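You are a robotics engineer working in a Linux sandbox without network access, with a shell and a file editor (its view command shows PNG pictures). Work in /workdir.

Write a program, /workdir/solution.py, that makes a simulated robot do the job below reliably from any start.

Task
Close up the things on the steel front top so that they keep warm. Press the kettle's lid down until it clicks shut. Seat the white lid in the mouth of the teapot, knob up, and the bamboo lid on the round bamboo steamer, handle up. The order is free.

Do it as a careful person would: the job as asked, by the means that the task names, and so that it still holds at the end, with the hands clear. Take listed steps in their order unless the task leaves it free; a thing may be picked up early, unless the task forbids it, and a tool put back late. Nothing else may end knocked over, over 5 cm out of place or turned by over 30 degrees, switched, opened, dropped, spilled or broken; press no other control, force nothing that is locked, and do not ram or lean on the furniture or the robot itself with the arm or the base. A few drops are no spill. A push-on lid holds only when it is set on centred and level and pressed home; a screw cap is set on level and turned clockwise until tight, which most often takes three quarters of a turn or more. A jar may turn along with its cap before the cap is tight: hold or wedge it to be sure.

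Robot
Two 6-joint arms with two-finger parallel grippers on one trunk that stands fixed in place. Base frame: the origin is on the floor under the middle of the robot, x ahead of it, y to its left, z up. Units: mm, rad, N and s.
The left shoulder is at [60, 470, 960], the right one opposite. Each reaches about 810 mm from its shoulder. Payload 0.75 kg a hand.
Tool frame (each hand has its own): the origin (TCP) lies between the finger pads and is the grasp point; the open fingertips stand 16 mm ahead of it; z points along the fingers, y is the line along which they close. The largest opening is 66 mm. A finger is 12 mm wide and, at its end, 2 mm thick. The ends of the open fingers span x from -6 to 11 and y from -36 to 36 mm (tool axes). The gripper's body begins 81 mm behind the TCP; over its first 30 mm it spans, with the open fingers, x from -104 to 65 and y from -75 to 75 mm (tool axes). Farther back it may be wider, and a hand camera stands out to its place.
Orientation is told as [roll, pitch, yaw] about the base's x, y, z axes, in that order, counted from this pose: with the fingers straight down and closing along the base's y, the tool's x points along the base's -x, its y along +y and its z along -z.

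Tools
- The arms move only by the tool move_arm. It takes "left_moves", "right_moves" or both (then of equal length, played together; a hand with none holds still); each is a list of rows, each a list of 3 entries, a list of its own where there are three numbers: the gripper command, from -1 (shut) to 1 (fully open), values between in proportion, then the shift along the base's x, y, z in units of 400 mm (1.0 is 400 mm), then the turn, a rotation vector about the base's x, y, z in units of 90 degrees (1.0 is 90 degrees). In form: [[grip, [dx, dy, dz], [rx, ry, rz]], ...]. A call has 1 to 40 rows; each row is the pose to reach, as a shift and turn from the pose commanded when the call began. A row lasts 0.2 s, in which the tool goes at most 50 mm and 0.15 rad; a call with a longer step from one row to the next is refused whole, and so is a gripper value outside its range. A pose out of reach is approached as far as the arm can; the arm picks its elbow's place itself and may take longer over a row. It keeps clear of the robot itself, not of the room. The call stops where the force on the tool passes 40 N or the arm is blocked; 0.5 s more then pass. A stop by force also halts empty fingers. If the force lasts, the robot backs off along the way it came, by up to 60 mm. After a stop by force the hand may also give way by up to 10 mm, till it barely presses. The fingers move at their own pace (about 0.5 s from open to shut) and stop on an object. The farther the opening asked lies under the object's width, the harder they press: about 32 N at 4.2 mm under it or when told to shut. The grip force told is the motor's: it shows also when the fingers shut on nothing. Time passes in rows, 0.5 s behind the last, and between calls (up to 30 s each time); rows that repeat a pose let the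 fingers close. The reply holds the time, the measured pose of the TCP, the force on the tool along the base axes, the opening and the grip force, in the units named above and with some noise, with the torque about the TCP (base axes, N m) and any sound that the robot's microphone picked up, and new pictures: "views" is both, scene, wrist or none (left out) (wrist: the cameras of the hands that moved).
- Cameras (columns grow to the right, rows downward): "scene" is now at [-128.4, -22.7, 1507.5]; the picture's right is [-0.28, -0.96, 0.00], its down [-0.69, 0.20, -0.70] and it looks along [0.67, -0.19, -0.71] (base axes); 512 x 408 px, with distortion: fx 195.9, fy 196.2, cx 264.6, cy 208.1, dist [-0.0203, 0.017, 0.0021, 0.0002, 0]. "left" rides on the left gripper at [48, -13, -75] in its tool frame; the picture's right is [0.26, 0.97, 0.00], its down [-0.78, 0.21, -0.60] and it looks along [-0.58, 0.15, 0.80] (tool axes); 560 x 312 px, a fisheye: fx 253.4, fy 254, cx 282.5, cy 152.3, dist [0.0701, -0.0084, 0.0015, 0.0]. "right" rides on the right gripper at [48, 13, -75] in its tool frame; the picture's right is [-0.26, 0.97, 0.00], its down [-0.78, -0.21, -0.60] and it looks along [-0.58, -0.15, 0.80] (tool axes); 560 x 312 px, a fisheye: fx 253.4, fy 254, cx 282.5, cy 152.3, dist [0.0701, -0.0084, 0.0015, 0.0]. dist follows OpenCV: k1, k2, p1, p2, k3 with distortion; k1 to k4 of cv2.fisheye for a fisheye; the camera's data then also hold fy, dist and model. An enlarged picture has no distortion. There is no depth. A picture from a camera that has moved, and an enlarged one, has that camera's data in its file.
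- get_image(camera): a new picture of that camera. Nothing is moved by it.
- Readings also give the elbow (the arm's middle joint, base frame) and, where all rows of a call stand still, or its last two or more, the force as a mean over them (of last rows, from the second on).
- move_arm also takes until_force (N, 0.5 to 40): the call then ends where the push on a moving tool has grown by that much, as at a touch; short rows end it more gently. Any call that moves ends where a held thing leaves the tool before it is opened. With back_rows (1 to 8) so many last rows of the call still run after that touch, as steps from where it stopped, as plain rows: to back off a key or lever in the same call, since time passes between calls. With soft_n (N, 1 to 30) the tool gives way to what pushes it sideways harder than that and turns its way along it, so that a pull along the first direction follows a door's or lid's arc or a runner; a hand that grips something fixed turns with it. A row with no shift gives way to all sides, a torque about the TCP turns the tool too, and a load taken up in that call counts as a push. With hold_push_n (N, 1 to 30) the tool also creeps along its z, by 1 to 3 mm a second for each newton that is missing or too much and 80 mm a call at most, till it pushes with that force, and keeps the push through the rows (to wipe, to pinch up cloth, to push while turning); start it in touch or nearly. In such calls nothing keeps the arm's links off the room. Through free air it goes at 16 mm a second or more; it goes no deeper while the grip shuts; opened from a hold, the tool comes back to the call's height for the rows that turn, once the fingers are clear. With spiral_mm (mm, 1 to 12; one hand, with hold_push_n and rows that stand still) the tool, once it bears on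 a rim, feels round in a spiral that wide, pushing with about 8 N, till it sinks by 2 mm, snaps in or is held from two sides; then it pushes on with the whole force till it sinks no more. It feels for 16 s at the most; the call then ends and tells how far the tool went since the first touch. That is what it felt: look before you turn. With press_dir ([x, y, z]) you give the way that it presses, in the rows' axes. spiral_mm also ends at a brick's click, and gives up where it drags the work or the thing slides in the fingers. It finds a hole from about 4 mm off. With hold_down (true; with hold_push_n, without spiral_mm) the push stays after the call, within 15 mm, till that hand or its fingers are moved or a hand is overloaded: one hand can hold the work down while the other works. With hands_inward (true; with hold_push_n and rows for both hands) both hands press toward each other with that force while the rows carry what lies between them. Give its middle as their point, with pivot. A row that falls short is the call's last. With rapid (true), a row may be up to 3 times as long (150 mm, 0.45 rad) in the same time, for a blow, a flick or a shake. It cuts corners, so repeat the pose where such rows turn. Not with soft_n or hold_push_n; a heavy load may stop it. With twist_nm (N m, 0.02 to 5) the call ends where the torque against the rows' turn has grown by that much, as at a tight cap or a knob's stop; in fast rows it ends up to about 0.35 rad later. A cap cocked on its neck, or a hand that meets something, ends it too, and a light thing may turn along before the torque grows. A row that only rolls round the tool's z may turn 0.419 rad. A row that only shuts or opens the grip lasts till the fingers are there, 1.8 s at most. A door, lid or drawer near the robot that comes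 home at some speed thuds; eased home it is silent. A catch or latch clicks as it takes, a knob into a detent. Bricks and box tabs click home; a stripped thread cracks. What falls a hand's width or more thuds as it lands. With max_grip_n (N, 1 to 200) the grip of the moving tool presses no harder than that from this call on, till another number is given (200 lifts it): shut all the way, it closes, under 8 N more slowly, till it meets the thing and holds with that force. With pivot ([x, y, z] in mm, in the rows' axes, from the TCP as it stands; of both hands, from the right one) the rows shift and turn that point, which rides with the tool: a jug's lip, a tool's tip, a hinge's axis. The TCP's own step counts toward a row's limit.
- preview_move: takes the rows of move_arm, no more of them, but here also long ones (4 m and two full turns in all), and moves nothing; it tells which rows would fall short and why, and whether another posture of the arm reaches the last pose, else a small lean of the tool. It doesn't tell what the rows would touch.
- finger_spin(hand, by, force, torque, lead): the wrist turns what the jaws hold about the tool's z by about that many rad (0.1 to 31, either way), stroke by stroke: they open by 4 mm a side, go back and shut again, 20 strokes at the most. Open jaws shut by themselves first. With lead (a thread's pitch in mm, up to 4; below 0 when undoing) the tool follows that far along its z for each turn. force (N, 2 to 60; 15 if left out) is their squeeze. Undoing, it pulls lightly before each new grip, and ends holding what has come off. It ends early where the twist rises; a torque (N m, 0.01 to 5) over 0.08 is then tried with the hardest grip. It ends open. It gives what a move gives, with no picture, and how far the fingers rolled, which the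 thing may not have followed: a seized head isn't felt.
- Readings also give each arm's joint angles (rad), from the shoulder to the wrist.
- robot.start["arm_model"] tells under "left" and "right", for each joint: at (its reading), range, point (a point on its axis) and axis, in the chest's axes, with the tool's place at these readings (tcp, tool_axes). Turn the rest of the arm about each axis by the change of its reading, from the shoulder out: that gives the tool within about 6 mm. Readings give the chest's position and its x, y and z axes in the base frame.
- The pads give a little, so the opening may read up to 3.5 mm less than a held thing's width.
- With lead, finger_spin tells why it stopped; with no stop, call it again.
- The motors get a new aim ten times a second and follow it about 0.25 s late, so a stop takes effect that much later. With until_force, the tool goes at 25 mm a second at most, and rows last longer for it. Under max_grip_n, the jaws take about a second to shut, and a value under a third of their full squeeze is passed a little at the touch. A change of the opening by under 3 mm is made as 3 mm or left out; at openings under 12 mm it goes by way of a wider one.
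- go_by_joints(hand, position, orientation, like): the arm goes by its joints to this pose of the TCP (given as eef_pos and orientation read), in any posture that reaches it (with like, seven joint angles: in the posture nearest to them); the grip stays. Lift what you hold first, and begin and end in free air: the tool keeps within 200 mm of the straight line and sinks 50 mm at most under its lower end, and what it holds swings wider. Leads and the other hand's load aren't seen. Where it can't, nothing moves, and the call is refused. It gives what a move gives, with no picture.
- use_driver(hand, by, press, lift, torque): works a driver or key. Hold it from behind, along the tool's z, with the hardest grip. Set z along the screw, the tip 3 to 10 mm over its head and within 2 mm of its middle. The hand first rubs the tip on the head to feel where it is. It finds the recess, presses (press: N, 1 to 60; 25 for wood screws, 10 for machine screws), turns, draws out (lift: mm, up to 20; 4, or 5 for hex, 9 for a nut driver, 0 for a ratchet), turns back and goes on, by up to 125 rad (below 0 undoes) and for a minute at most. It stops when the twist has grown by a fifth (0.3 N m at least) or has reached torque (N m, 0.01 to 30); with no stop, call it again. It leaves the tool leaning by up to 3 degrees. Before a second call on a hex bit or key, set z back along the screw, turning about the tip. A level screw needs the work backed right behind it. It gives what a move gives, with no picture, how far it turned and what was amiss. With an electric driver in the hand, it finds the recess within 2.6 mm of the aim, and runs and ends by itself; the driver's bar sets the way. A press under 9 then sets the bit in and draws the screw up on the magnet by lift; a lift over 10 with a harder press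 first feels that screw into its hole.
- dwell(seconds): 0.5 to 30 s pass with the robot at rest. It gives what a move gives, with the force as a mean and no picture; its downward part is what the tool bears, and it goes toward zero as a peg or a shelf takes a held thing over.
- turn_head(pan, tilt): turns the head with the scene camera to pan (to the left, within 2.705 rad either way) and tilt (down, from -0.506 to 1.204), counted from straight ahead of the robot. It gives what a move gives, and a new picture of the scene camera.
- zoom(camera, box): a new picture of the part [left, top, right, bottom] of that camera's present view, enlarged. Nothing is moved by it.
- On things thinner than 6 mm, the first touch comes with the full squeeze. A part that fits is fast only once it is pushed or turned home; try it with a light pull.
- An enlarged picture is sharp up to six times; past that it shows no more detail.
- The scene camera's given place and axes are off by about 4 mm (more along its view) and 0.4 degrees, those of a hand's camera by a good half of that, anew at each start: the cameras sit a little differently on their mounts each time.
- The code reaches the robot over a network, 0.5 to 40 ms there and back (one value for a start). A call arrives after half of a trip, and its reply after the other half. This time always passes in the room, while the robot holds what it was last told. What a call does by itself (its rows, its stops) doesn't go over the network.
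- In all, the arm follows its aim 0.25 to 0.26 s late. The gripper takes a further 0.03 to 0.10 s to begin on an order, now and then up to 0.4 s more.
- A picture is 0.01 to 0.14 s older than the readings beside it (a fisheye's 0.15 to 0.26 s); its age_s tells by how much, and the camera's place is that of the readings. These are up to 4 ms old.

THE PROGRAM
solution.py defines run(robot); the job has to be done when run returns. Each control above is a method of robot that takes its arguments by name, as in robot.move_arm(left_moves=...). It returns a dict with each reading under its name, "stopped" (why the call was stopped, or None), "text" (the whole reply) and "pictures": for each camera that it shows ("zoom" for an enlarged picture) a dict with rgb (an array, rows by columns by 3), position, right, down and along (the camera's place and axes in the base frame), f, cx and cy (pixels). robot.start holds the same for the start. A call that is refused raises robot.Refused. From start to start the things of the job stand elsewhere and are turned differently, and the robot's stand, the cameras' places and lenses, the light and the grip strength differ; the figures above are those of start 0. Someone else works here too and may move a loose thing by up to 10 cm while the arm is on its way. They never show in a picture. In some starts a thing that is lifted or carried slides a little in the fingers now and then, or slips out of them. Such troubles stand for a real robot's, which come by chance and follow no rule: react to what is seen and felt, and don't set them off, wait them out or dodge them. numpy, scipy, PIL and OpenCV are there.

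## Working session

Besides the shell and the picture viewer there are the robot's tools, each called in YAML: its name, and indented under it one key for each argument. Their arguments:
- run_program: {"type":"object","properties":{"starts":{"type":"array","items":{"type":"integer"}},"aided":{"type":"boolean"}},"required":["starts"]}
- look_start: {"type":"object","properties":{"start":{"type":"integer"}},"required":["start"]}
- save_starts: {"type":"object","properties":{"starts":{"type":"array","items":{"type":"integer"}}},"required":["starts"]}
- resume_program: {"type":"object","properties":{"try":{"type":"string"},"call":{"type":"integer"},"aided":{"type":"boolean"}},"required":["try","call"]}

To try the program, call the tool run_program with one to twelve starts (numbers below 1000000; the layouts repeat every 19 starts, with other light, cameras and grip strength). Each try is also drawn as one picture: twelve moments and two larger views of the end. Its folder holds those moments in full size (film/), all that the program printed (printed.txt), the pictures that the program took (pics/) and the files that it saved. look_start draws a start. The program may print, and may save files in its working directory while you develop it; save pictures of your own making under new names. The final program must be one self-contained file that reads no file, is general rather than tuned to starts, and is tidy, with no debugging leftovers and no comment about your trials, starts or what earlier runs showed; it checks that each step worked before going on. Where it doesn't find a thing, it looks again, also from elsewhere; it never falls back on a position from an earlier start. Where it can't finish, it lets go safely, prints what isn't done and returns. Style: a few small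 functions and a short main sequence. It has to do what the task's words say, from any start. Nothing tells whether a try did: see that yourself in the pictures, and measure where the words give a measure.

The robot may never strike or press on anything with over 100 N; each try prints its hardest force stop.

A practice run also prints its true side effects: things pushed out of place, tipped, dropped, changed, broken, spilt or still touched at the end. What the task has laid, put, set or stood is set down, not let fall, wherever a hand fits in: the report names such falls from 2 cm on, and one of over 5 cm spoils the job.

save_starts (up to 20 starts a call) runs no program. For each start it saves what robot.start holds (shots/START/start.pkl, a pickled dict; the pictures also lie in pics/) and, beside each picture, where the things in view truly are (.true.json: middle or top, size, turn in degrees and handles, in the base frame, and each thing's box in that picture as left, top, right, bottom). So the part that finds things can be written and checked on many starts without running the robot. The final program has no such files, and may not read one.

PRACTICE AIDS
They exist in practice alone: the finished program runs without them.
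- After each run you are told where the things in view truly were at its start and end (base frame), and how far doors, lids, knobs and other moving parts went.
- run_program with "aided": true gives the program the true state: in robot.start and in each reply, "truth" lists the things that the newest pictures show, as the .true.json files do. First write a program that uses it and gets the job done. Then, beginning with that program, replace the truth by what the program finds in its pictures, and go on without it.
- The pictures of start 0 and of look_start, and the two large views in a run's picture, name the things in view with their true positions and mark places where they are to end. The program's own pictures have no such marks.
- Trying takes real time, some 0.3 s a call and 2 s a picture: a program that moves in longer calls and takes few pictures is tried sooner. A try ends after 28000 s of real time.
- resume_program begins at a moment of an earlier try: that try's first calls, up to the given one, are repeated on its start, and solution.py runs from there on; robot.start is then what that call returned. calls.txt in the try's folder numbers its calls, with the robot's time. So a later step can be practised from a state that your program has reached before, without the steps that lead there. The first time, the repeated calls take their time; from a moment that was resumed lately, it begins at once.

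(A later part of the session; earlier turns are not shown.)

run_program:
  starts: [200,201,202,203,204,205,206,207,208,209,210,211]

```text
start 200: the program ran to its end; ended at 257 s after 89 calls; force stops 0; side effects: none; picture: runs/026_start200/film.png
truly, at the start (base frame, mm): kettle lid middle [561.0, 207.0, 1056.0], turned to 81.8 degrees (shut 0.0, open 82.0); teapot lid middle [470.0, 100.0, 820.0], turned -90.0 degrees; teapot middle [590.0, 44.0, 859.0], turned -90.0 degrees; steamer lid middle [494.0, -458.0, 826.0], turned -113.0 degrees; bamboo steamer middle [510.0, -190.0, 836.0], turned -90.0 degrees
truly, at the end (base frame, mm): kettle lid middle [561.0, 257.0, 999.0], turned to -0.0 degrees (shut 0.0, open 82.0); teapot lid middle [594.0, 40.0, 929.0], turned -91.0 degrees; teapot middle [590.0, 43.0, 859.0], turned -90.0 degrees; steamer lid middle [512.0, -189.0, 889.0], turned -150.0 degrees; bamboo steamer middle [511.0, -190.0, 836.0], turned -90.0 degrees
truly, parts that move: kettle lid turns from 0 (shut) to 82 (open) degrees: 81.8 at the start, -0 to 81.8 on the way, -0 at the end; kettle switch turns from 0 (shut) to 14 (open) degrees: 0 at the start, 0 to 0 on the way, 0 at the end

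start 201: the program ran to its end; ended at 242 s after 84 calls; force stops 0; side effects: none; picture: runs/026_start201/film.png
truly, at the start (base frame, mm): kettle lid middle [511.0, 257.0, 1056.0], turned to 81.8 degrees (shut 0.0, open 82.0); teapot lid middle [395.0, 70.0, 820.0], turned -92.0 degrees; teapot middle [540.0, 94.0, 859.0], turned -90.0 degrees; steamer lid middle [423.0, -398.0, 826.0], turned 96.0 degrees; bamboo steamer middle [460.0, -140.0, 836.0], turned -90.0 degrees
truly, at the end (base frame, mm): kettle lid middle [511.0, 307.0, 999.0], turned to -0.0 degrees (shut 0.0, open 82.0); teapot lid middle [543.0, 90.0, 929.0], turned -92.0 degrees; teapot middle [540.0, 93.0, 859.0], turned -90.0 degrees; steamer lid middle [464.0, -142.0, 889.0], turned 37.0 degrees; bamboo steamer middle [462.0, -140.0, 836.0], turned -90.0 degrees; kettle middle [510.0, 279.0, 898.0], turned -90.0 degrees; kettle switch middle [413.0, 255.0, 822.0], turned to 0.0 degrees (shut 0.0, open 14.0)
truly, parts that move: kettle lid turns from 0 (shut) to 82 (open) degrees: 81.8 at the start, -0 to 81.8 on the way, -0 at the end; kettle switch turns from 0 (shut) to 14 (open) degrees: 0 at the start, 0 to 0 on the way, 0 at the end

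start 202: the program ran to its end; ended at 211 s after 73 calls; force stops 0; side effects: none; picture: runs/026_start202/film.png
truly, at the start (base frame, mm): kettle lid middle [511.0, 257.0, 1056.0], turned to 81.8 degrees (shut 0.0, open 82.0); teapot lid middle [420.0, 150.0, 820.0], turned -90.0 degrees; teapot middle [540.0, 94.0, 859.0], turned -90.0 degrees; steamer lid middle [500.0, -415.0, 826.0], turned 94.0 degrees; bamboo steamer middle [444.0, -179.0, 836.0], turned 79.0 degrees; kettle switch middle [413.0, 255.0, 822.0], turned to 0.0 degrees (shut 0.0, open 14.0); kettle middle [510.0, 279.0, 898.0], turned -90.0 degrees
truly, at the end (base frame, mm): kettle lid middle [511.0, 308.0, 999.0], turned to -0.0 degrees (shut 0.0, open 82.0); teapot lid middle [543.0, 90.0, 929.0], turned -94.0 degrees; teapot middle [540.0, 93.0, 859.0], turned -90.0 degrees; steamer lid middle [448.0, -180.0, 889.0], turned 29.0 degrees; bamboo steamer middle [445.0, -179.0, 836.0], turned 79.0 degrees; kettle middle [510.0, 280.0, 898.0], turned -91.0 degrees; kettle switch middle [413.0, 258.0, 822.0], turned to 0.0 degrees (shut 0.0, open 14.0)
truly, parts that move: kettle lid turns from 0 (shut) to 82 (open) degrees: 81.8 at the start, -0 to 81.8 on the way, -0 at the end; kettle switch turns from 0 (shut) to 14 (open) degrees: 0 at the start, 0 to 0 on the way, 0 at the end

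start 203: the program ran to its end; ended at 205 s after 71 calls; force stops 0; side effects: none; picture: runs/026_start203/film.png
truly, at the start (base frame, mm): kettle lid middle [511.0, 307.0, 1056.0], turned to 81.8 degrees (shut 0.0, open 82.0); teapot lid middle [420.0, 200.0, 820.0], turned -90.0 degrees; teapot middle [540.0, 144.0, 859.0], turned -90.0 degrees; steamer lid middle [452.0, -380.0, 826.0], turned 22.0 degrees; bamboo steamer middle [427.0, -112.0, 836.0], turned -174.0 degrees
truly, at the end (base frame, mm): kettle lid middle [511.0, 357.0, 999.0], turned to -0.0 degrees (shut 0.0, open 82.0); teapot lid middle [542.0, 139.0, 929.0], turned -88.0 degrees; teapot middle [540.0, 143.0, 859.0], turned -90.0 degrees; steamer lid middle [429.0, -111.0, 889.0], turned 44.0 degrees; bamboo steamer middle [428.0, -111.0, 836.0], turned -174.0 degrees; kettle middle [511.0, 329.0, 898.0], turned -90.0 degrees; kettle switch middle [414.0, 305.0, 822.0], turned to 0.0 degrees (shut 0.0, open 14.0)
truly, parts that move: kettle lid turns from 0 (shut) to 82 (open) degrees: 81.8 at the start, -0 to 81.8 on the way, -0 at the end; kettle switch turns from 0 (shut) to 14 (open) degrees: 0 at the start, 0 to 0 on the way, 0 at the end

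start 204: the program ran to its end; ended at 211 s after 75 calls; force stops 0; side effects: none; picture: runs/026_start204/film.png
truly, at the start (base frame, mm): kettle lid middle [461.0, 307.0, 1056.0], turned to 81.8 degrees (shut 0.0, open 82.0); teapot lid middle [355.0, 156.0, 820.0], turned 177.0 degrees; teapot middle [490.0, 144.0, 859.0], turned -90.0 degrees; steamer lid middle [445.0, -369.0, 826.0], turned 170.0 degrees; bamboo steamer middle [396.0, -136.0, 836.0], turned -87.0 degrees
truly, at the end (base frame, mm): kettle lid middle [461.0, 357.0, 999.0], turned to -0.0 degrees (shut 0.0, open 82.0); teapot lid middle [493.0, 138.0, 929.0], turned 178.0 degrees; teapot middle [490.0, 143.0, 859.0], turned -90.0 degrees; steamer lid middle [393.0, -129.0, 889.0], turned -129.0 degrees; bamboo steamer middle [394.0, -132.0, 836.0], turned -87.0 degrees; kettle middle [460.0, 329.0, 898.0], turned -90.0 degrees; kettle switch middle [364.0, 305.0, 822.0], turned to 0.0 degrees (shut 0.0, open 14.0)
truly, parts that move: kettle lid turns from 0 (shut) to 82 (open) degrees: 81.8 at the start, -0 to 81.8 on the way, -0 at the end; kettle switch turns from 0 (shut) to 14 (open) degrees: 0 at the start, 0 to 0 on the way, 0 at the end

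start 205: the program ran to its end; ended at 202 s after 69 calls; force stops 0; side effects: none; picture: runs/026_start205/film.png
truly, at the start (base frame, mm): kettle lid middle [461.0, 307.0, 1056.0], turned to 81.8 degrees (shut 0.0, open 82.0); teapot lid middle [351.0, 110.0, 820.0], turned 176.0 degrees; teapot middle [490.0, 144.0, 859.0], turned -90.0 degrees; steamer lid middle [439.0, -340.0, 826.0], turned -88.0 degrees; bamboo steamer middle [410.0, -90.0, 836.0], turned -90.0 degrees; kettle switch middle [363.0, 305.0, 822.0], turned to 0.0 degrees (shut 0.0, open 14.0); kettle middle [460.0, 329.0, 898.0], turned -90.0 degrees
truly, at the end (base frame, mm): kettle lid middle [462.0, 356.0, 999.0], turned to -0.0 degrees (shut 0.0, open 82.0); teapot lid middle [491.0, 141.0, 929.0], turned 176.0 degrees; teapot middle [490.0, 143.0, 859.0], turned -90.0 degrees; steamer lid middle [412.0, -87.0, 889.0], turned -136.0 degrees; bamboo steamer middle [410.0, -90.0, 836.0], turned -90.0 degrees; kettle middle [461.0, 328.0, 898.0], turned -90.0 degrees; kettle switch middle [364.0, 305.0, 822.0], turned to 0.0 degrees (shut 0.0, open 14.0)
truly, parts that move: kettle lid turns from 0 (shut) to 82 (open) degrees: 81.8 at the start, -0 to 81.8 on the way, -0 at the end; kettle switch turns from 0 (shut) to 14 (open) degrees: 0 at the start, 0 to 0 on the way, 0 at the end

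start 206: the program ran to its end; ended at 240 s after 82 calls; force stops 0; side effects: none; picture: runs/026_start206/film.png
truly, at the start (base frame, mm): kettle lid middle [511.0, 257.0, 1056.0], turned to 81.8 degrees (shut 0.0, open 82.0); teapot lid middle [400.0, 98.0, 820.0], turned -175.0 degrees; teapot middle [540.0, 94.0, 859.0], turned -90.0 degrees; steamer lid middle [497.0, -445.0, 826.0], turned 2.0 degrees; bamboo steamer middle [460.0, -140.0, 836.0], turned -90.0 degrees; kettle switch middle [413.0, 255.0, 822.0], turned to 0.0 degrees (shut 0.0, open 14.0); kettle middle [510.0, 279.0, 898.0], turned -90.0 degrees
truly, at the end (base frame, mm): kettle lid middle [511.0, 307.0, 999.0], turned to -0.0 degrees (shut 0.0, open 82.0); teapot lid middle [540.0, 88.0, 929.0], turned -177.0 degrees; teapot middle [541.0, 93.0, 859.0], turned -90.0 degrees; steamer lid middle [464.0, -143.0, 889.0], turned 37.0 degrees; bamboo steamer middle [462.0, -140.0, 836.0], turned -90.0 degrees; kettle middle [510.0, 279.0, 898.0], turned -90.0 degrees; kettle switch middle [413.0, 255.0, 822.0], turned to 0.0 degrees (shut 0.0, open 14.0)
truly, parts that move: kettle lid turns from 0 (shut) to 82 (open) degrees: 81.8 at the start, -0 to 81.8 on the way, -0 at the end; kettle switch turns from 0 (shut) to 14 (open) degrees: 0 at the start, 0 to 0 on the way, 0 at the end

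start 207: the program ran to its end; ended at 219 s after 77 calls; force stops 0; side effects: none; picture: runs/026_start207/film.png
truly, at the start (base frame, mm): kettle lid middle [511.0, 257.0, 1056.0], turned to 81.8 degrees (shut 0.0, open 82.0); teapot lid middle [420.0, 150.0, 820.0], turned -90.0 degrees; teapot middle [540.0, 94.0, 859.0], turned -90.0 degrees; steamer lid middle [437.0, -385.0, 826.0], turned -14.0 degrees; bamboo steamer middle [460.0, -140.0, 836.0], turned -90.0 degrees
truly, at the end (base frame, mm): kettle lid middle [511.0, 307.0, 999.0], turned to -0.0 degrees (shut 0.0, open 82.0); teapot lid middle [544.0, 88.0, 929.0], turned -89.0 degrees; teapot middle [541.0, 93.0, 859.0], turned -89.0 degrees; steamer lid middle [465.0, -144.0, 889.0], turned 37.0 degrees; bamboo steamer middle [463.0, -141.0, 836.0], turned -90.0 degrees; kettle middle [510.0, 279.0, 898.0], turned -90.0 degrees; kettle switch middle [413.0, 255.0, 822.0], turned to 0.0 degrees (shut 0.0, open 14.0)
truly, parts that move: kettle lid turns from 0 (shut) to 82 (open) degrees: 81.8 at the start, -0 to 81.8 on the way, -0 at the end; kettle switch turns from 0 (shut) to 14 (open) degrees: 0 at the start, 0 to 0 on the way, 0 at the end

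start 208: the program ran to its end; ended at 201 s after 70 calls; force stops 0; side effects: none; picture: runs/026_start208/film.png
truly, at the start (base frame, mm): kettle lid middle [461.0, 307.0, 1056.0], turned to 81.8 degrees (shut 0.0, open 82.0); teapot lid middle [349.0, 132.0, 820.0], turned -110.0 degrees; teapot middle [490.0, 144.0, 859.0], turned -90.0 degrees; steamer lid middle [452.0, -348.0, 826.0], turned 92.0 degrees; bamboo steamer middle [410.0, -90.0, 836.0], turned -90.0 degrees
truly, at the end (base frame, mm): kettle lid middle [461.0, 357.0, 999.0], turned to -0.0 degrees (shut 0.0, open 82.0); teapot lid middle [492.0, 138.0, 929.0], turned -110.0 degrees; teapot middle [490.0, 143.0, 859.0], turned -90.0 degrees; steamer lid middle [404.0, -84.0, 889.0], turned 49.0 degrees; bamboo steamer middle [407.0, -86.0, 836.0], turned -90.0 degrees; kettle middle [460.0, 329.0, 898.0], turned -90.0 degrees; kettle switch middle [364.0, 305.0, 822.0], turned to 0.0 degrees (shut 0.0, open 14.0)
truly, parts that move: kettle lid turns from 0 (shut) to 82 (open) degrees: 81.8 at the start, -0 to 81.8 on the way, -0 at the end; kettle switch turns from 0 (shut) to 14 (open) degrees: 0 at the start, 0 to 0 on the way, 0 at the end

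start 209: the program ran to its end; ended at 234 s after 80 calls; force stops 0; side effects: none; picture: runs/026_start209/film.png
truly, at the start (base frame, mm): kettle lid middle [461.0, 207.0, 1056.0], turned to 81.8 degrees (shut 0.0, open 82.0); teapot lid middle [334.0, -1.0, 820.0], turned -20.0 degrees; teapot middle [490.0, 44.0, 859.0], turned -90.0 degrees; steamer lid middle [393.0, -451.0, 826.0], turned 147.0 degrees; bamboo steamer middle [410.0, -190.0, 836.0], turned -90.0 degrees
truly, at the end (base frame, mm): kettle lid middle [461.0, 257.0, 999.0], turned to -0.0 degrees (shut 0.0, open 82.0); teapot lid middle [489.0, 39.0, 929.0], turned -22.0 degrees; teapot middle [490.0, 43.0, 859.0], turned -90.0 degrees; steamer lid middle [411.0, -184.0, 889.0], turned -143.0 degrees; bamboo steamer middle [410.0, -187.0, 836.0], turned -90.0 degrees; kettle middle [460.0, 229.0, 898.0], turned -90.0 degrees
truly, parts that move: kettle lid turns from 0 (shut) to 82 (open) degrees: 81.8 at the start, -0 to 81.8 on the way, -0 at the end; kettle switch turns from 0 (shut) to 14 (open) degrees: 0 at the start, 0 to 0 on the way, 0 at the end

start 210: the program ran to its end; ended at 210 s after 73 calls; force stops 0; side effects: none; picture: runs/026_start210/film.png
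truly, at the start (base frame, mm): kettle lid middle [561.0, 257.0, 1056.0], turned to 81.8 degrees (shut 0.0, open 82.0); teapot lid middle [445.0, 73.0, 820.0], turned -53.0 degrees; teapot middle [590.0, 94.0, 859.0], turned -90.0 degrees; steamer lid middle [500.0, -401.0, 826.0], turned -141.0 degrees; bamboo steamer middle [510.0, -140.0, 836.0], turned -90.0 degrees
truly, at the end (base frame, mm): kettle lid middle [561.0, 307.0, 999.0], turned to -0.0 degrees (shut 0.0, open 82.0); teapot lid middle [593.0, 90.0, 929.0], turned -56.0 degrees; teapot middle [590.0, 94.0, 859.0], turned -90.0 degrees; steamer lid middle [509.0, -134.0, 889.0], turned -142.0 degrees; bamboo steamer middle [510.0, -138.0, 836.0], turned -90.0 degrees
truly, parts that move: kettle lid turns from 0 (shut) to 82 (open) degrees: 81.8 at the start, -0 to 81.8 on the way, -0 at the end; kettle switch turns from 0 (shut) to 14 (open) degrees: 0 at the start, 0 to 0 on the way, 0 at the end

start 211: the program ran to its end; ended at 277 s after 99 calls; force stops 0; side effects: none; picture: runs/026_start211/film.png
truly, at the start (base frame, mm): kettle lid middle [511.0, 257.0, 1056.0], turned to 81.8 degrees (shut 0.0, open 82.0); teapot lid middle [420.0, 150.0, 820.0], turned -90.0 degrees; teapot middle [540.0, 94.0, 859.0], turned -90.0 degrees; steamer lid middle [427.0, -399.0, 826.0], turned 85.0 degrees; bamboo steamer middle [460.0, -140.0, 836.0], turned -90.0 degrees
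truly, at the end (base frame, mm): kettle lid middle [511.0, 307.0, 999.0], turned to -0.0 degrees (shut 0.0, open 82.0); teapot lid middle [542.0, 90.0, 929.0], turned -90.0 degrees; teapot middle [540.0, 93.0, 859.0], turned -90.0 degrees; steamer lid middle [464.0, -141.0, 889.0], turned 38.0 degrees; bamboo steamer middle [462.0, -140.0, 836.0], turned -90.0 degrees; kettle middle [510.0, 279.0, 898.0], turned -90.0 degrees; kettle switch middle [413.0, 255.0, 822.0], turned to 0.0 degrees (shut 0.0, open 14.0)
truly, parts that move: kettle lid turns from 0 (shut) to 82 (open) degrees: 81.8 at the start, -0 to 81.8 on the way, -0 at the end; kettle switch turns from 0 (shut) to 14 (open) degrees: 0 at the start, 0 to 0 on the way, 0 at the end
```

View /workdir/runs/026_start211/film.png

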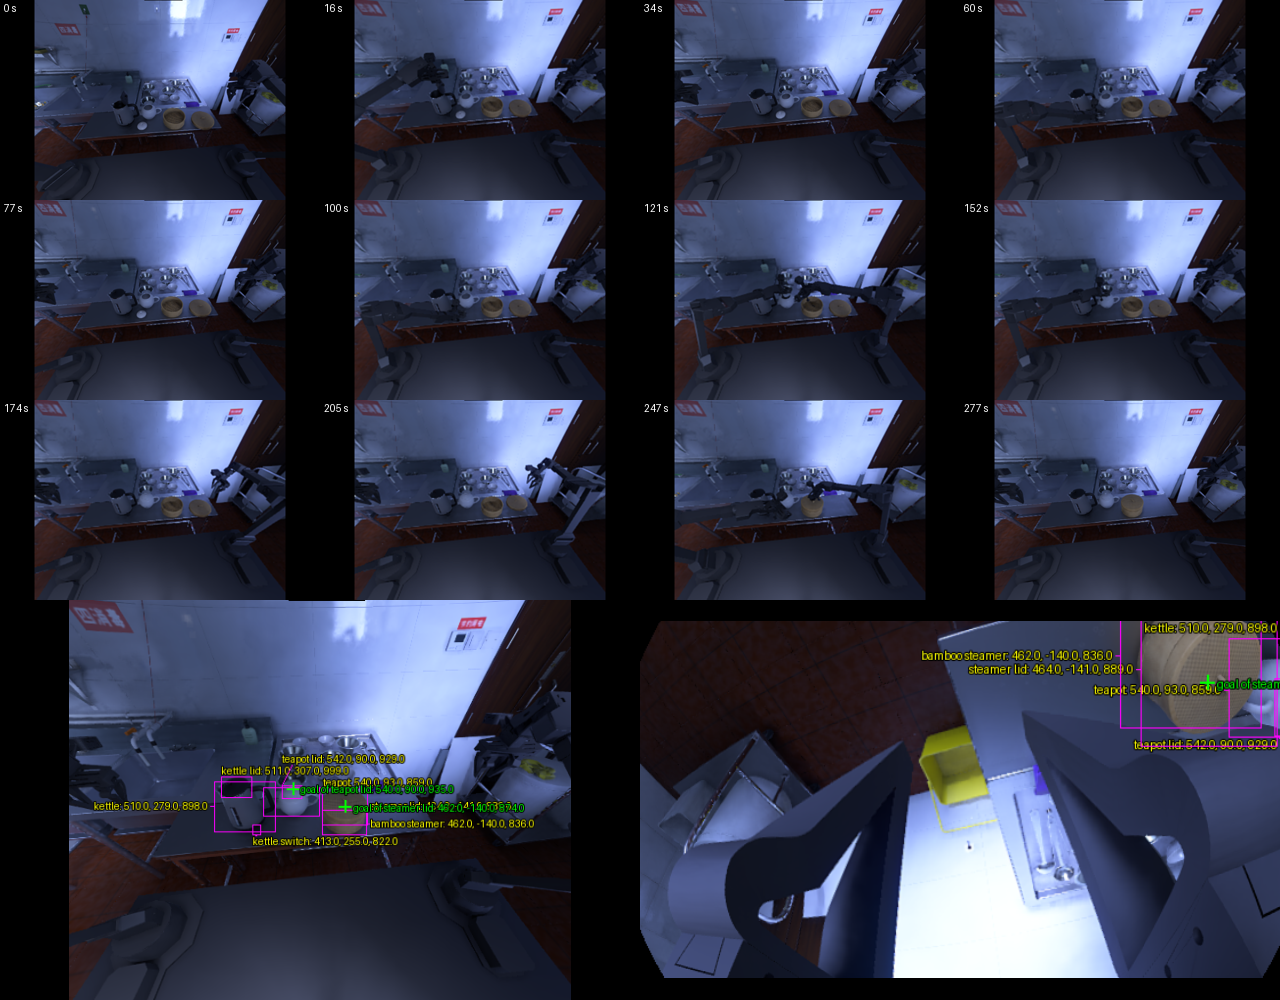

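```bash
cd /workdir && ls runs/026_start211 runs/026_start211/film; cat runs/026_start2*/printed.txt; for s in 200 201 206 209 211 203; do echo -n "$s: "; awk '{c=substr($4,1,1); if($4=="turn_head")printf "\n     | "; printf "%s",c}' runs/026_start$s/calls.txt; echo; done
```

```text
runs/026_start211:
calls.txt
film
film.png
pics
printed.txt
solution.py

runs/026_start211/film:
00_0s.png
01_16s.png
02_34s.png
03_60s.png
04_77s.png
05_100s.png
06_121s.png
07_152s.png
08_174s.png
09_205s.png
10_247s.png
11_277s.png
200: mm
     | tzmmzmmmm
     | tzzmmgmgmgmmmmmgzzmzmzmzmmmzmmmm
     | tzzmmgmgmmm
     | tzzmmgmgmgmgmgmmmmgzzmzmzmzmmmzmmmm
201: mm
     | tzmmzmmmm
     | tzzmmgmgmgmmmmgzzmzmzmzmmmzmmmm
     | tzzmmgmgmmm
     | tzzmmgmgmgmmmmgzzmzmzmzmmmzmmmm
206: mm
     | tzmmzmmmm
     | tzzmmgmmm
     | tzzmmgmgmgmmmmgzzmzmzmzmmmzmmmm
     | tzzmmgmgmgmmmmgzzmzmzmzmmmzmmmm
209: mm
     | tzmmzmmmm
     | tzzmmgmmm
     | tzzmmgmgmgmmmmgzzmzmzmzmmmzmmmm
     | tzzmmgmgmgmmmmgzzmzmzmmmzmmmm
211: mm
     | tzmmzmmmm
     | tzzmmgmgmgmgmmmmm
     | tzzmmgmgmgmmmmgzzmzmzmzmmmzmmmm
     | tzzmmgmgmmm
     | tzzmmgmgmgmmmmgzzmzmzmmmzmmmm
203: mm
     | tzmmzmmmm
     | tzzmmgmgmgmmmmgzzmzmzmmmzmmmm
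     | tzzmmgmgmgmmmmgzzmzmzmzmmmzmmmm
```

```bash
cd /workdir && sed -n '12,31p' runs/026_start211/calls.txt | tr '\n' ';'; echo; ls runs/026_start211/pics | head -40 | tr '\n' ' '; echo; sed -n '12,31p' runs/026_start203/calls.txt | tr '\n' ';'; echo; for s in 200 201 202 203 204 205 206 207 208 209 210 211; do echo -n "$s turn_heads: "; grep -c turn_head runs/026_start$s/calls.txt; done
```

```text
12 34.4 s turn_head;13 36.8 s zoom;14 39.2 s zoom;15 44.4 s move_arm;16 48.5 s move_arm;17 48.5 s get_image;18 52.7 s move_arm;19 52.7 s get_image;20 56.4 s move_arm;21 56.5 s get_image;22 60.2 s move_arm;23 60.3 s get_image;24 63.0 s move_arm;25 64.6 s move_arm;26 67.0 s move_arm;27 70.5 s move_arm;28 75.9 s move_arm;29 76.9 s turn_head;30 79.1 s zoom;31 80.7 s zoom;
000_left.json 000_left.png 000_right.json 000_right.png 000_scene.json 000_scene.png 004_scene.json 004_scene.png 005_zoom.json 005_zoom.png 009_zoom.json 009_zoom.png 016_scene.json 016_scene.png 017_zoom.json 017_zoom.png 018_zoom.json 018_zoom.png 022_left.json 022_left.png 025_left.json 025_left.png 027_left.json 027_left.png 030_left.json 030_left.png 038_scene.json 038_scene.png 039_zoom.json 039_zoom.png 040_zoom.json 040_zoom.png 044_left.json 044_left.png 047_left.json 047_left.png 049_left.json 049_left.png 057_right.json 057_right.png 
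12 34.1 s turn_head;13 36.3 s zoom;14 37.9 s zoom;15 42.6 s move_arm;16 46.5 s move_arm;17 46.5 s get_image;18 50.9 s move_arm;19 50.9 s get_image;20 54.7 s move_arm;21 54.7 s get_image;22 57.2 s move_arm;23 58.7 s move_arm;24 63.6 s move_arm;25 69.8 s move_arm;26 69.8 s get_image;27 70.5 s zoom;28 71.9 s zoom;29 78.3 s move_arm;30 78.4 s zoom;31 82.7 s move_arm;
200 turn_heads: 4
201 turn_heads: 4
202 turn_heads: 3
203 turn_heads: 3
204 turn_heads: 3
205 turn_heads: 3
206 turn_heads: 4
207 turn_heads: 3
208 turn_heads: 3
209 turn_heads: 4
210 turn_heads: 3
211 turn_heads: 5
```

run_program:
  starts: [3012,4113,5214,6315,7416,8517,9618,10719,11820,12921,14022,15123]

```text
start 3012: the program ran to its end; ended at 306 s after 101 calls; force stops 0; side effects: none; picture: runs/027_start3012/film.png
truly, at the start (base frame, mm): kettle lid middle [561.0, 207.0, 1056.0], turned to 81.8 degrees (shut 0.0, open 82.0); teapot lid middle [470.0, 100.0, 820.0], turned -90.0 degrees; teapot middle [590.0, 43.0, 859.0], turned -90.0 degrees; steamer lid middle [494.0, -458.0, 826.0], turned -113.0 degrees; bamboo steamer middle [510.0, -190.0, 836.0], turned -90.0 degrees
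truly, at the end (base frame, mm): kettle lid middle [561.0, 256.0, 999.0], turned to -0.0 degrees (shut 0.0, open 82.0); teapot lid middle [593.0, 38.0, 929.0], turned -88.0 degrees; teapot middle [591.0, 43.0, 859.0], turned -90.0 degrees; steamer lid middle [512.0, -188.0, 889.0], turned -150.0 degrees; bamboo steamer middle [511.0, -189.0, 836.0], turned -90.0 degrees
truly, parts that move: kettle lid turns from 0 (shut) to 82 (open) degrees: 81.8 at the start, -0 to 81.8 on the way, -0 at the end; kettle switch turns from 0 (shut) to 14 (open) degrees: 0 at the start, 0 to 0 on the way, 0 at the end

start 4113: the program ran to its end; ended at 208 s after 71 calls; force stops 0; side effects: none; picture: runs/027_start4113/film.png
truly, at the start (base frame, mm): kettle lid middle [461.0, 307.0, 1056.0], turned to 81.8 degrees (shut 0.0, open 82.0); teapot lid middle [337.0, 148.0, 820.0], turned 121.0 degrees; teapot middle [490.0, 144.0, 859.0], turned -90.0 degrees; steamer lid middle [437.0, -321.0, 826.0], turned 83.0 degrees; bamboo steamer middle [410.0, -90.0, 836.0], turned -90.0 degrees; kettle switch middle [363.0, 305.0, 822.0], turned to 0.0 degrees (shut 0.0, open 14.0); kettle middle [460.0, 329.0, 898.0], turned -90.0 degrees
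truly, at the end (base frame, mm): kettle lid middle [461.0, 357.0, 999.0], turned to -0.0 degrees (shut 0.0, open 82.0); teapot lid middle [491.0, 139.0, 929.0], turned 120.0 degrees; teapot middle [490.0, 143.0, 859.0], turned -90.0 degrees; steamer lid middle [408.0, -84.0, 889.0], turned 50.0 degrees; bamboo steamer middle [408.0, -87.0, 836.0], turned -90.0 degrees; kettle middle [460.0, 329.0, 898.0], turned -90.0 degrees; kettle switch middle [363.0, 305.0, 822.0], turned to 0.0 degrees (shut 0.0, open 14.0)
truly, parts that move: kettle lid turns from 0 (shut) to 82 (open) degrees: 81.8 at the start, -0 to 81.8 on the way, -0 at the end; kettle switch turns from 0 (shut) to 14 (open) degrees: 0 at the start, 0 to 0 on the way, 0 at the end

start 5214: the program ran to its end; ended at 251 s after 87 calls; force stops 0; side effects: none; picture: runs/027_start5214/film.png
truly, at the start (base frame, mm): kettle lid middle [461.0, 307.0, 1056.0], turned to 81.8 degrees (shut 0.0, open 82.0); teapot lid middle [331.0, 98.0, 820.0], turned 79.0 degrees; teapot middle [490.0, 144.0, 859.0], turned -90.0 degrees; steamer lid middle [416.0, -394.0, 826.0], turned 52.0 degrees; bamboo steamer middle [410.0, -90.0, 836.0], turned -90.0 degrees; kettle switch middle [363.0, 305.0, 822.0], turned to 0.0 degrees (shut 0.0, open 14.0); kettle middle [460.0, 329.0, 898.0], turned -90.0 degrees
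truly, at the end (base frame, mm): kettle lid middle [461.0, 357.0, 999.0], turned to -0.0 degrees (shut 0.0, open 82.0); teapot lid middle [492.0, 138.0, 929.0], turned 88.0 degrees; teapot middle [490.0, 143.0, 859.0], turned -90.0 degrees; steamer lid middle [416.0, -91.0, 889.0], turned 43.0 degrees; bamboo steamer middle [413.0, -92.0, 836.0], turned -90.0 degrees; kettle middle [460.0, 329.0, 898.0], turned -90.0 degrees; kettle switch middle [364.0, 305.0, 822.0], turned to 0.0 degrees (shut 0.0, open 14.0)
truly, parts that move: kettle lid turns from 0 (shut) to 82 (open) degrees: 81.8 at the start, -0 to 81.8 on the way, -0 at the end; kettle switch turns from 0 (shut) to 14 (open) degrees: 0 at the start, 0 to 0 on the way, 0 at the end

start 6315: the program ran to its end; ended at 298 s after 102 calls; force stops 0; side effects: none; picture: runs/027_start6315/film.png
truly, at the start (base frame, mm): kettle lid middle [511.0, 257.0, 1056.0], turned to 81.8 degrees (shut 0.0, open 82.0); teapot lid middle [412.0, 66.0, 820.0], turned 179.0 degrees; teapot middle [540.0, 94.0, 859.0], turned -90.0 degrees; steamer lid middle [475.0, -449.0, 826.0], turned -159.0 degrees; bamboo steamer middle [460.0, -140.0, 836.0], turned -90.0 degrees
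truly, at the end (base frame, mm): kettle lid middle [511.0, 307.0, 999.0], turned to -0.0 degrees (shut 0.0, open 82.0); teapot lid middle [540.0, 87.0, 929.0], turned 178.0 degrees; teapot middle [540.0, 93.0, 859.0], turned -90.0 degrees; steamer lid middle [464.0, -142.0, 889.0], turned -144.0 degrees; bamboo steamer middle [461.0, -139.0, 836.0], turned -90.0 degrees; kettle middle [510.0, 279.0, 898.0], turned -90.0 degrees; kettle switch middle [413.0, 255.0, 822.0], turned to 0.0 degrees (shut 0.0, open 14.0)
truly, parts that move: kettle lid turns from 0 (shut) to 82 (open) degrees: 81.8 at the start, -0 to 81.8 on the way, -0 at the end; kettle switch turns from 0 (shut) to 14 (open) degrees: 0 at the start, 0 to 0 on the way, 0 at the end

start 7416: the program ran to its end; ended at 253 s after 84 calls; force stops 0; side effects: none; picture: runs/027_start7416/film.png
truly, at the start (base frame, mm): kettle lid middle [561.0, 307.0, 1056.0], turned to 81.8 degrees (shut 0.0, open 82.0); teapot lid middle [452.0, 95.0, 820.0], turned -177.0 degrees; teapot middle [590.0, 144.0, 859.0], turned -90.0 degrees; steamer lid middle [495.0, -344.0, 826.0], turned 19.0 degrees; bamboo steamer middle [510.0, -90.0, 836.0], turned -90.0 degrees
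truly, at the end (base frame, mm): kettle lid middle [561.0, 357.0, 999.0], turned to -0.0 degrees (shut 0.0, open 82.0); teapot lid middle [592.0, 137.0, 929.0], turned -179.0 degrees; teapot middle [590.0, 143.0, 859.0], turned -90.0 degrees; steamer lid middle [509.0, -85.0, 889.0], turned 42.0 degrees; bamboo steamer middle [510.0, -88.0, 836.0], turned -90.0 degrees; kettle switch middle [463.0, 305.0, 822.0], turned to 0.0 degrees (shut 0.0, open 14.0); kettle middle [560.0, 329.0, 898.0], turned -90.0 degrees
truly, parts that move: kettle lid turns from 0 (shut) to 82 (open) degrees: 81.8 at the start, -0 to 81.8 on the way, -0 at the end; kettle switch turns from 0 (shut) to 14 (open) degrees: 0 at the start, 0 to 0 on the way, 0 at the end

start 8517: the program ran to its end; ended at 252 s after 83 calls; force stops 0; side effects: none; picture: runs/027_start8517/film.png
truly, at the start (base frame, mm): kettle lid middle [511.0, 207.0, 1056.0], turned to 81.8 degrees (shut 0.0, open 82.0); teapot lid middle [389.0, -9.0, 820.0], turned 99.0 degrees; teapot middle [540.0, 44.0, 859.0], turned -90.0 degrees; steamer lid middle [459.0, -414.0, 826.0], turned 6.0 degrees; bamboo steamer middle [460.0, -190.0, 836.0], turned -90.0 degrees
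truly, at the end (base frame, mm): kettle lid middle [511.0, 257.0, 999.0], turned to -0.0 degrees (shut 0.0, open 82.0); teapot lid middle [544.0, 38.0, 929.0], turned 96.0 degrees; teapot middle [542.0, 43.0, 859.0], turned -90.0 degrees; steamer lid middle [462.0, -191.0, 889.0], turned 37.0 degrees; bamboo steamer middle [461.0, -190.0, 836.0], turned -90.0 degrees
truly, parts that move: kettle lid turns from 0 (shut) to 82 (open) degrees: 81.8 at the start, -0 to 81.8 on the way, -0 at the end; kettle switch turns from 0 (shut) to 14 (open) degrees: 0 at the start, 0 to 0 on the way, 0 at the end

start 9618: the program ran to its end; ended at 210 s after 69 calls; force stops 0; side effects: none; picture: runs/027_start9618/film.png
truly, at the start (base frame, mm): kettle lid middle [511.0, 257.0, 1056.0], turned to 81.8 degrees (shut 0.0, open 82.0); teapot lid middle [404.0, 66.0, 820.0], turned 77.0 degrees; teapot middle [540.0, 94.0, 859.0], turned -90.0 degrees; steamer lid middle [422.0, -459.0, 826.0], turned -179.0 degrees; bamboo steamer middle [529.0, -188.0, 836.0], turned -9.0 degrees
truly, at the end (base frame, mm): kettle lid middle [511.0, 307.0, 999.0], turned to -0.0 degrees (shut 0.0, open 82.0); teapot lid middle [541.0, 87.0, 929.0], turned 79.0 degrees; teapot middle [540.0, 93.0, 859.0], turned -90.0 degrees; steamer lid middle [535.0, -192.0, 889.0], turned -153.0 degrees; bamboo steamer middle [532.0, -190.0, 836.0], turned -9.0 degrees; kettle middle [510.0, 279.0, 898.0], turned -90.0 degrees; kettle switch middle [413.0, 255.0, 822.0], turned to 0.0 degrees (shut 0.0, open 14.0)
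truly, parts that move: kettle lid turns from 0 (shut) to 82 (open) degrees: 81.8 at the start, -0 to 81.8 on the way, -0 at the end; kettle switch turns from 0 (shut) to 14 (open) degrees: 0 at the start, 0 to 0 on the way, 0 at the end

start 10719: the program ran to its end; ended at 219 s after 73 calls; force stops 0; side effects: none; picture: runs/027_start10719/film.png
truly, at the start (base frame, mm): kettle lid middle [561.0, 257.0, 1056.0], turned to 81.8 degrees (shut 0.0, open 82.0); teapot lid middle [437.0, 65.0, 820.0], turned -113.0 degrees; teapot middle [590.0, 94.0, 859.0], turned -90.0 degrees; steamer lid middle [541.0, -428.0, 826.0], turned 166.0 degrees; bamboo steamer middle [509.0, -163.0, 836.0], turned 0.0 degrees
truly, at the end (base frame, mm): kettle lid middle [561.0, 307.0, 999.0], turned to -0.0 degrees (shut 0.0, open 82.0); teapot lid middle [592.0, 88.0, 929.0], turned -114.0 degrees; teapot middle [590.0, 93.0, 859.0], turned -90.0 degrees; steamer lid middle [513.0, -165.0, 889.0], turned -144.0 degrees; bamboo steamer middle [510.0, -163.0, 836.0], turned 0.0 degrees
truly, parts that move: kettle lid turns from 0 (shut) to 82 (open) degrees: 81.8 at the start, -0 to 81.8 on the way, -0 at the end; kettle switch turns from 0 (shut) to 14 (open) degrees: 0 at the start, 0 to 0 on the way, 0 at the end

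start 11820: the program ran to its end; ended at 236 s after 79 calls; force stops 0; side effects: none; picture: runs/027_start11820/film.png
truly, at the start (base frame, mm): kettle lid middle [511.0, 257.0, 1056.0], turned to 81.8 degrees (shut 0.0, open 82.0); teapot lid middle [420.0, 150.0, 820.0], turned -90.0 degrees; teapot middle [540.0, 94.0, 859.0], turned -90.0 degrees; steamer lid middle [427.0, -399.0, 826.0], turned 85.0 degrees; bamboo steamer middle [460.0, -140.0, 836.0], turned -90.0 degrees; kettle switch middle [413.0, 255.0, 822.0], turned to 0.0 degrees (shut 0.0, open 14.0); kettle middle [510.0, 279.0, 898.0], turned -90.0 degrees
truly, at the end (base frame, mm): kettle lid middle [511.0, 307.0, 999.0], turned to -0.0 degrees (shut 0.0, open 82.0); teapot lid middle [540.0, 90.0, 929.0], turned -89.0 degrees; teapot middle [540.0, 93.0, 859.0], turned -90.0 degrees; steamer lid middle [464.0, -141.0, 889.0], turned 38.0 degrees; bamboo steamer middle [461.0, -140.0, 836.0], turned -90.0 degrees; kettle middle [510.0, 279.0, 898.0], turned -90.0 degrees; kettle switch middle [413.0, 255.0, 822.0], turned to 0.0 degrees (shut 0.0, open 14.0)
truly, parts that move: kettle lid turns from 0 (shut) to 82 (open) degrees: 81.8 at the start, -0 to 81.8 on the way, -0 at the end; kettle switch turns from 0 (shut) to 14 (open) degrees: 0 at the start, 0 to 0 on the way, 0 at the end

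start 12921: the program ran to its end; ended at 249 s after 81 calls; force stops 0; side effects: none; picture: runs/027_start12921/film.png
truly, at the start (base frame, mm): kettle lid middle [561.0, 257.0, 1056.0], turned to 81.8 degrees (shut 0.0, open 82.0); teapot lid middle [445.0, 73.0, 820.0], turned -53.0 degrees; teapot middle [590.0, 94.0, 859.0], turned -90.0 degrees; steamer lid middle [500.0, -401.0, 826.0], turned -141.0 degrees; bamboo steamer middle [510.0, -140.0, 836.0], turned -90.0 degrees
truly, at the end (base frame, mm): kettle lid middle [561.0, 307.0, 999.0], turned to -0.0 degrees (shut 0.0, open 82.0); teapot lid middle [592.0, 87.0, 929.0], turned -56.0 degrees; teapot middle [590.0, 93.0, 859.0], turned -89.0 degrees; steamer lid middle [508.0, -133.0, 889.0], turned -141.0 degrees; bamboo steamer middle [509.0, -137.0, 836.0], turned -90.0 degrees
truly, parts that move: kettle lid turns from 0 (shut) to 82 (open) degrees: 81.8 at the start, -0 to 81.8 on the way, -0 at the end; kettle switch turns from 0 (shut) to 14 (open) degrees: 0 at the start, 0 to 0 on the way, 0 at the end

start 14022: the program ran to its end; ended at 229 s after 77 calls; force stops 0; side effects: none; picture: runs/027_start14022/film.png
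truly, at the start (base frame, mm): kettle lid middle [461.0, 207.0, 1056.0], turned to 81.8 degrees (shut 0.0, open 82.0); teapot lid middle [334.0, -1.0, 820.0], turned -20.0 degrees; teapot middle [490.0, 44.0, 859.0], turned -90.0 degrees; steamer lid middle [393.0, -451.0, 826.0], turned 147.0 degrees; bamboo steamer middle [410.0, -190.0, 836.0], turned -90.0 degrees
truly, at the end (base frame, mm): kettle lid middle [461.0, 257.0, 999.0], turned to -0.0 degrees (shut 0.0, open 82.0); teapot lid middle [490.0, 39.0, 929.0], turned -21.0 degrees; teapot middle [490.0, 42.0, 859.0], turned -88.0 degrees; steamer lid middle [409.0, -183.0, 889.0], turned -143.0 degrees; bamboo steamer middle [409.0, -187.0, 836.0], turned -90.0 degrees; kettle middle [460.0, 229.0, 898.0], turned -90.0 degrees
truly, parts that move: kettle lid turns from 0 (shut) to 82 (open) degrees: 81.8 at the start, -0 to 81.8 on the way, -0 at the end; kettle switch turns from 0 (shut) to 14 (open) degrees: 0 at the start, 0 to 0 on the way, 0 at the end

start 15123: the program ran to its end; ended at 207 s after 69 calls; force stops 0; side effects: none; picture: runs/027_start15123/film.png
truly, at the start (base frame, mm): kettle lid middle [461.0, 307.0, 1056.0], turned to 81.8 degrees (shut 0.0, open 82.0); teapot lid middle [349.0, 132.0, 820.0], turned -110.0 degrees; teapot middle [490.0, 144.0, 859.0], turned -90.0 degrees; steamer lid middle [452.0, -348.0, 826.0], turned 92.0 degrees; bamboo steamer middle [410.0, -90.0, 836.0], turned -90.0 degrees; kettle middle [460.0, 329.0, 898.0], turned -90.0 degrees; kettle switch middle [363.0, 305.0, 822.0], turned to 0.0 degrees (shut 0.0, open 14.0)
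truly, at the end (base frame, mm): kettle lid middle [461.0, 357.0, 999.0], turned to -0.0 degrees (shut 0.0, open 82.0); teapot lid middle [492.0, 137.0, 929.0], turned -110.0 degrees; teapot middle [490.0, 142.0, 859.0], turned -88.0 degrees; steamer lid middle [411.0, -87.0, 889.0], turned 49.0 degrees; bamboo steamer middle [410.0, -89.0, 836.0], turned -90.0 degrees; kettle middle [460.0, 329.0, 898.0], turned -90.0 degrees; kettle switch middle [363.0, 305.0, 822.0], turned to 0.0 degrees (shut 0.0, open 14.0)
truly, parts that move: kettle lid turns from 0 (shut) to 82 (open) degrees: 81.8 at the start, -0 to 81.8 on the way, -0 at the end; kettle switch turns from 0 (shut) to 14 (open) degrees: 0 at the start, 0 to 0 on the way, 0 at the end
```

```bash
cd /workdir && cat runs/027*/printed.txt; python3 - <<'E'
import glob,cv2,numpy as np
ims=[]
for r in sorted(glob.glob('runs/026*'))+sorted(glob.glob('runs/027*')):
    L=[l.split() for l in open(r+'/calls.txt') if l[0].isdigit()]
    segs=[];prev=0
    for n,t,_,name in L:
        if name=='turn_head': segs.append([])
        if segs: segs[-1].append((int(n),name[0],float(t)-prev))
        prev=float(t)
    for s in segs[1:]:
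        p=''.join(c for _,c,_ in s)
        if not p.endswith('zmmmzmmmm'): print(r[5:],p,[(n,round(d,1)) for n,c,d in s[-5:]])
        elif 'gzzm' in p and p.count('gz')>1: print(r[5:],'FOLLOW',p)
    if len(segs)>3+sum(not ''.join(c for _,c,_ in s).endswith('zmmmzmmmm') for s in segs[1:]): print(r,'extra full pass')
    im=cv2.imread(sorted(glob.glob(r+'/film/*.png'))[-1]); h,w=im.shape[:2]
    c=im[int(h*.42):int(h*.66),int(w*.22):int(w*.68)]; c=(255*np.clip(c/np.percentile(c,98),0,1)**.7).astype(np.uint8)
    c=cv2.resize(c,(400,166),interpolation=cv2.INTER_CUBIC); cv2.putText(c,r[9:],(3,14),0,.5,(0,255,255),1); ims.append(c)
cv2.imwrite('m.png',np.vstack([np.hstack(ims[i:i+4]) for i in range(0,24,4)]))
E
```

```text
026_start200 tzzmmgmgmmm [(50, 4.8), (51, 0.0), (52, 2.2), (53, 3.9), (54, 4.6)]
026_start201 tzzmmgmgmmm [(49, 4.5), (50, 0.0), (51, 2.1), (52, 3.9), (53, 5.5)]
026_start206 tzzmmgmmm [(16, 3.9), (17, 0.1), (18, 2.4), (19, 4.2), (20, 5.1)]
026_start209 tzzmmgmmm [(16, 4.2), (17, 0.0), (18, 2.6), (19, 4.1), (20, 6.2)]
026_start211 tzzmmgmgmgmgmmmmm [(24, 2.7), (25, 1.6), (26, 2.4), (27, 3.5), (28, 5.4)]
026_start211 tzzmmgmgmmm [(66, 4.4), (67, 0.1), (68, 1.8), (69, 4.0), (70, 5.1)]
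027_start12921 tzzmmgmmm [(16, 4.2), (17, 0.0), (18, 3.0), (19, 4.3), (20, 5.6)]
027_start3012 tzzmmgmmm [(16, 4.3), (17, 0.0), (18, 3.3), (19, 4.5), (20, 5.4)]
027_start3012 tzzmmgmgmgmmmmm [(31, 2.5), (32, 1.6), (33, 2.3), (34, 4.3), (35, 6.3)]
027_start6315 tzzmmgmgmgmmmmm [(22, 2.8), (23, 1.6), (24, 2.1), (25, 4.1), (26, 5.9)]
027_start6315 tzzmmgmgmgmmmmm [(37, 2.6), (38, 1.5), (39, 2.0), (40, 4.3), (41, 6.0)]
027_start7416 tzzmmgmgmmm [(49, 4.5), (50, 0.0), (51, 2.2), (52, 4.1), (53, 4.0)]
027_start8517 tzzmmgmmm [(16, 4.1), (17, 0.0), (18, 3.0), (19, 4.3), (20, 6.1)]
```

View /workdir/m.png

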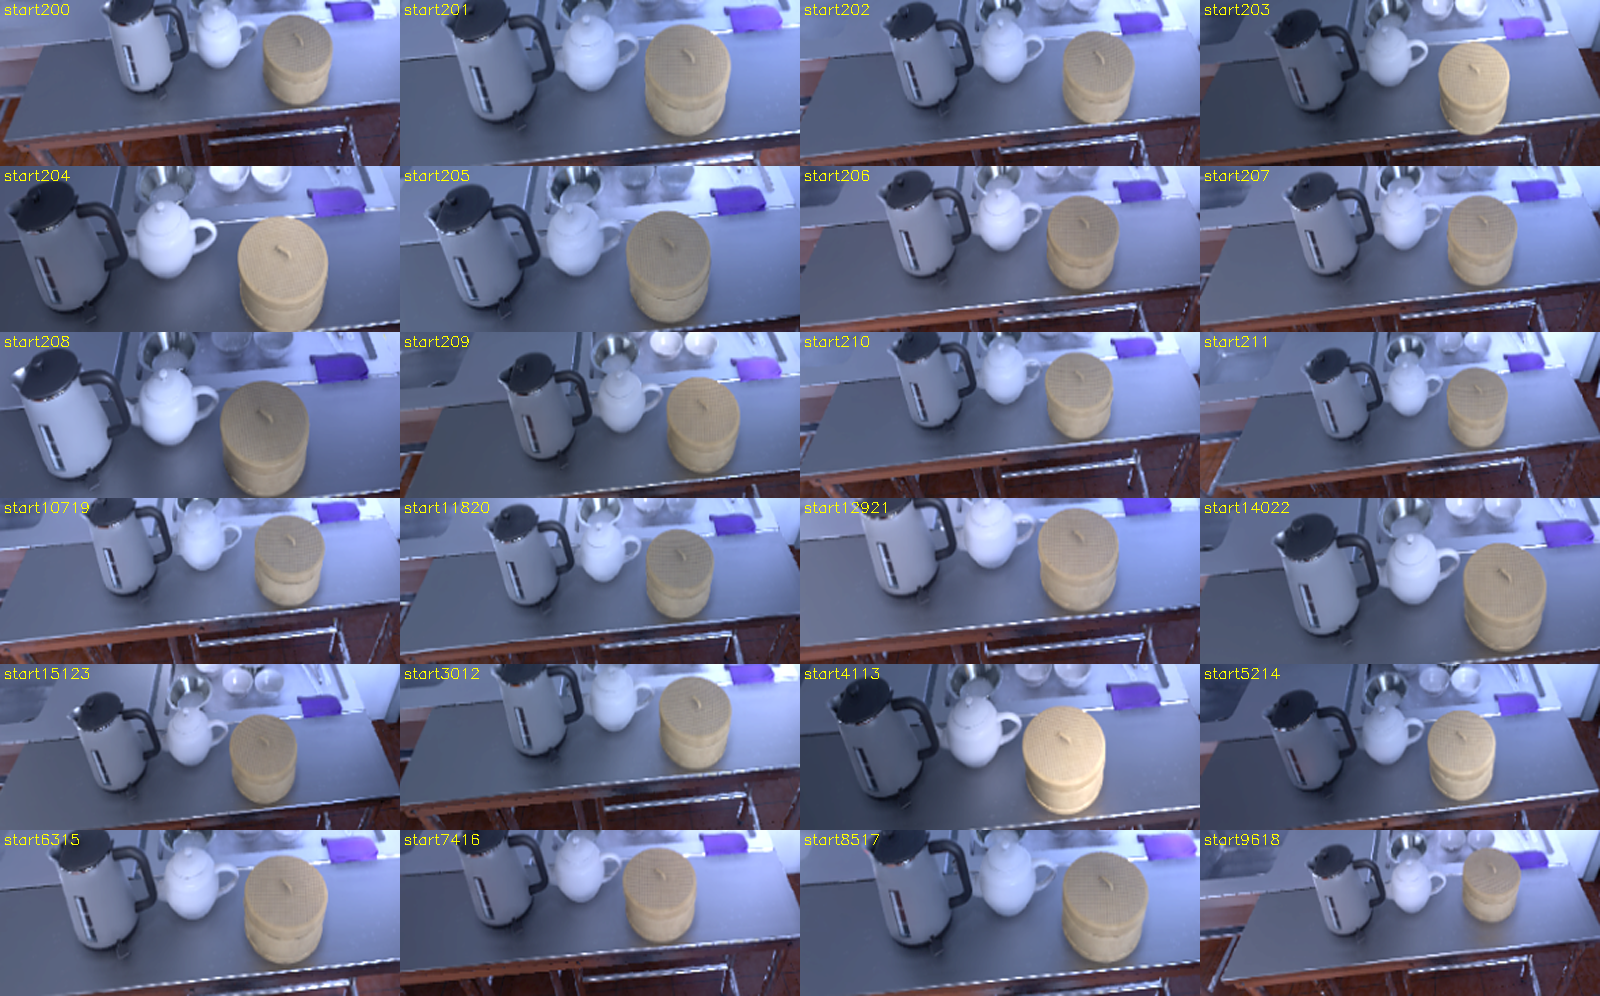

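```bash
cd /workdir && md5sum solution.py old/final_026.py && cat > solution.py <<'E'
def run(robot):
    print([l[:160] for l in robot.start['text'].split('\n') if not l.startswith(('left_','right_','chest','head','left j','right j'))], robot.start['left_grip_width'])
    print([(t['name'],t['centre'],t.get('tilt')) for t in robot.get_image(camera='scene').get('truth',[]) if t['name']=='teapot lid'])
E
```

```text
dfc0aa1052478494ba958335b03b85bf  solution.py
dfc0aa1052478494ba958335b03b85bf  old/final_026.py
```

resume_program:
  try: "026_start211"
  call: 26

```text
start 211: the program ran to its end; ended at 67 s after 1 calls; force stops 0; side effects: teapot lid was not pressed home; picture: runs/028_start211/film.png
truly, at the start (base frame, mm): kettle lid middle [511.0, 257.0, 1056.0], turned to 81.8 degrees (shut 0.0, open 82.0); teapot lid middle [420.0, 150.0, 820.0], turned -90.0 degrees; teapot middle [540.0, 94.0, 859.0], turned -90.0 degrees; steamer lid middle [427.0, -399.0, 826.0], turned 85.0 degrees; bamboo steamer middle [460.0, -140.0, 836.0], turned -90.0 degrees
truly, at the end (base frame, mm): kettle lid middle [511.0, 307.0, 999.0], turned to -0.0 degrees (shut 0.0, open 82.0); teapot lid middle [424.0, 143.0, 820.0], turned -94.0 degrees; teapot middle [540.0, 94.0, 859.0], turned -90.0 degrees; steamer lid middle [427.0, -399.0, 826.0], turned 85.0 degrees; bamboo steamer middle [460.0, -140.0, 836.0], turned -90.0 degrees; kettle switch middle [413.0, 255.0, 822.0], turned to 0.0 degrees (shut 0.0, open 14.0); kettle middle [510.0, 279.0, 898.0], turned -90.0 degrees; steel basin middle [764.0, 111.0, 795.0], turned 3.0 degrees
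truly, parts that move: kettle lid turns from 0 (shut) to 82 (open) degrees: 81.8 at the start, -0 to 81.8 on the way, -0 at the end; kettle switch turns from 0 (shut) to 14 (open) degrees: 0 at the start, 0 to 0 on the way, 0 at the end
['time_s: 67.0', 'stopped in row 7 (left hand): the held thing left the tool; the commanded pose is now the measured one'] 0.0
[]
```

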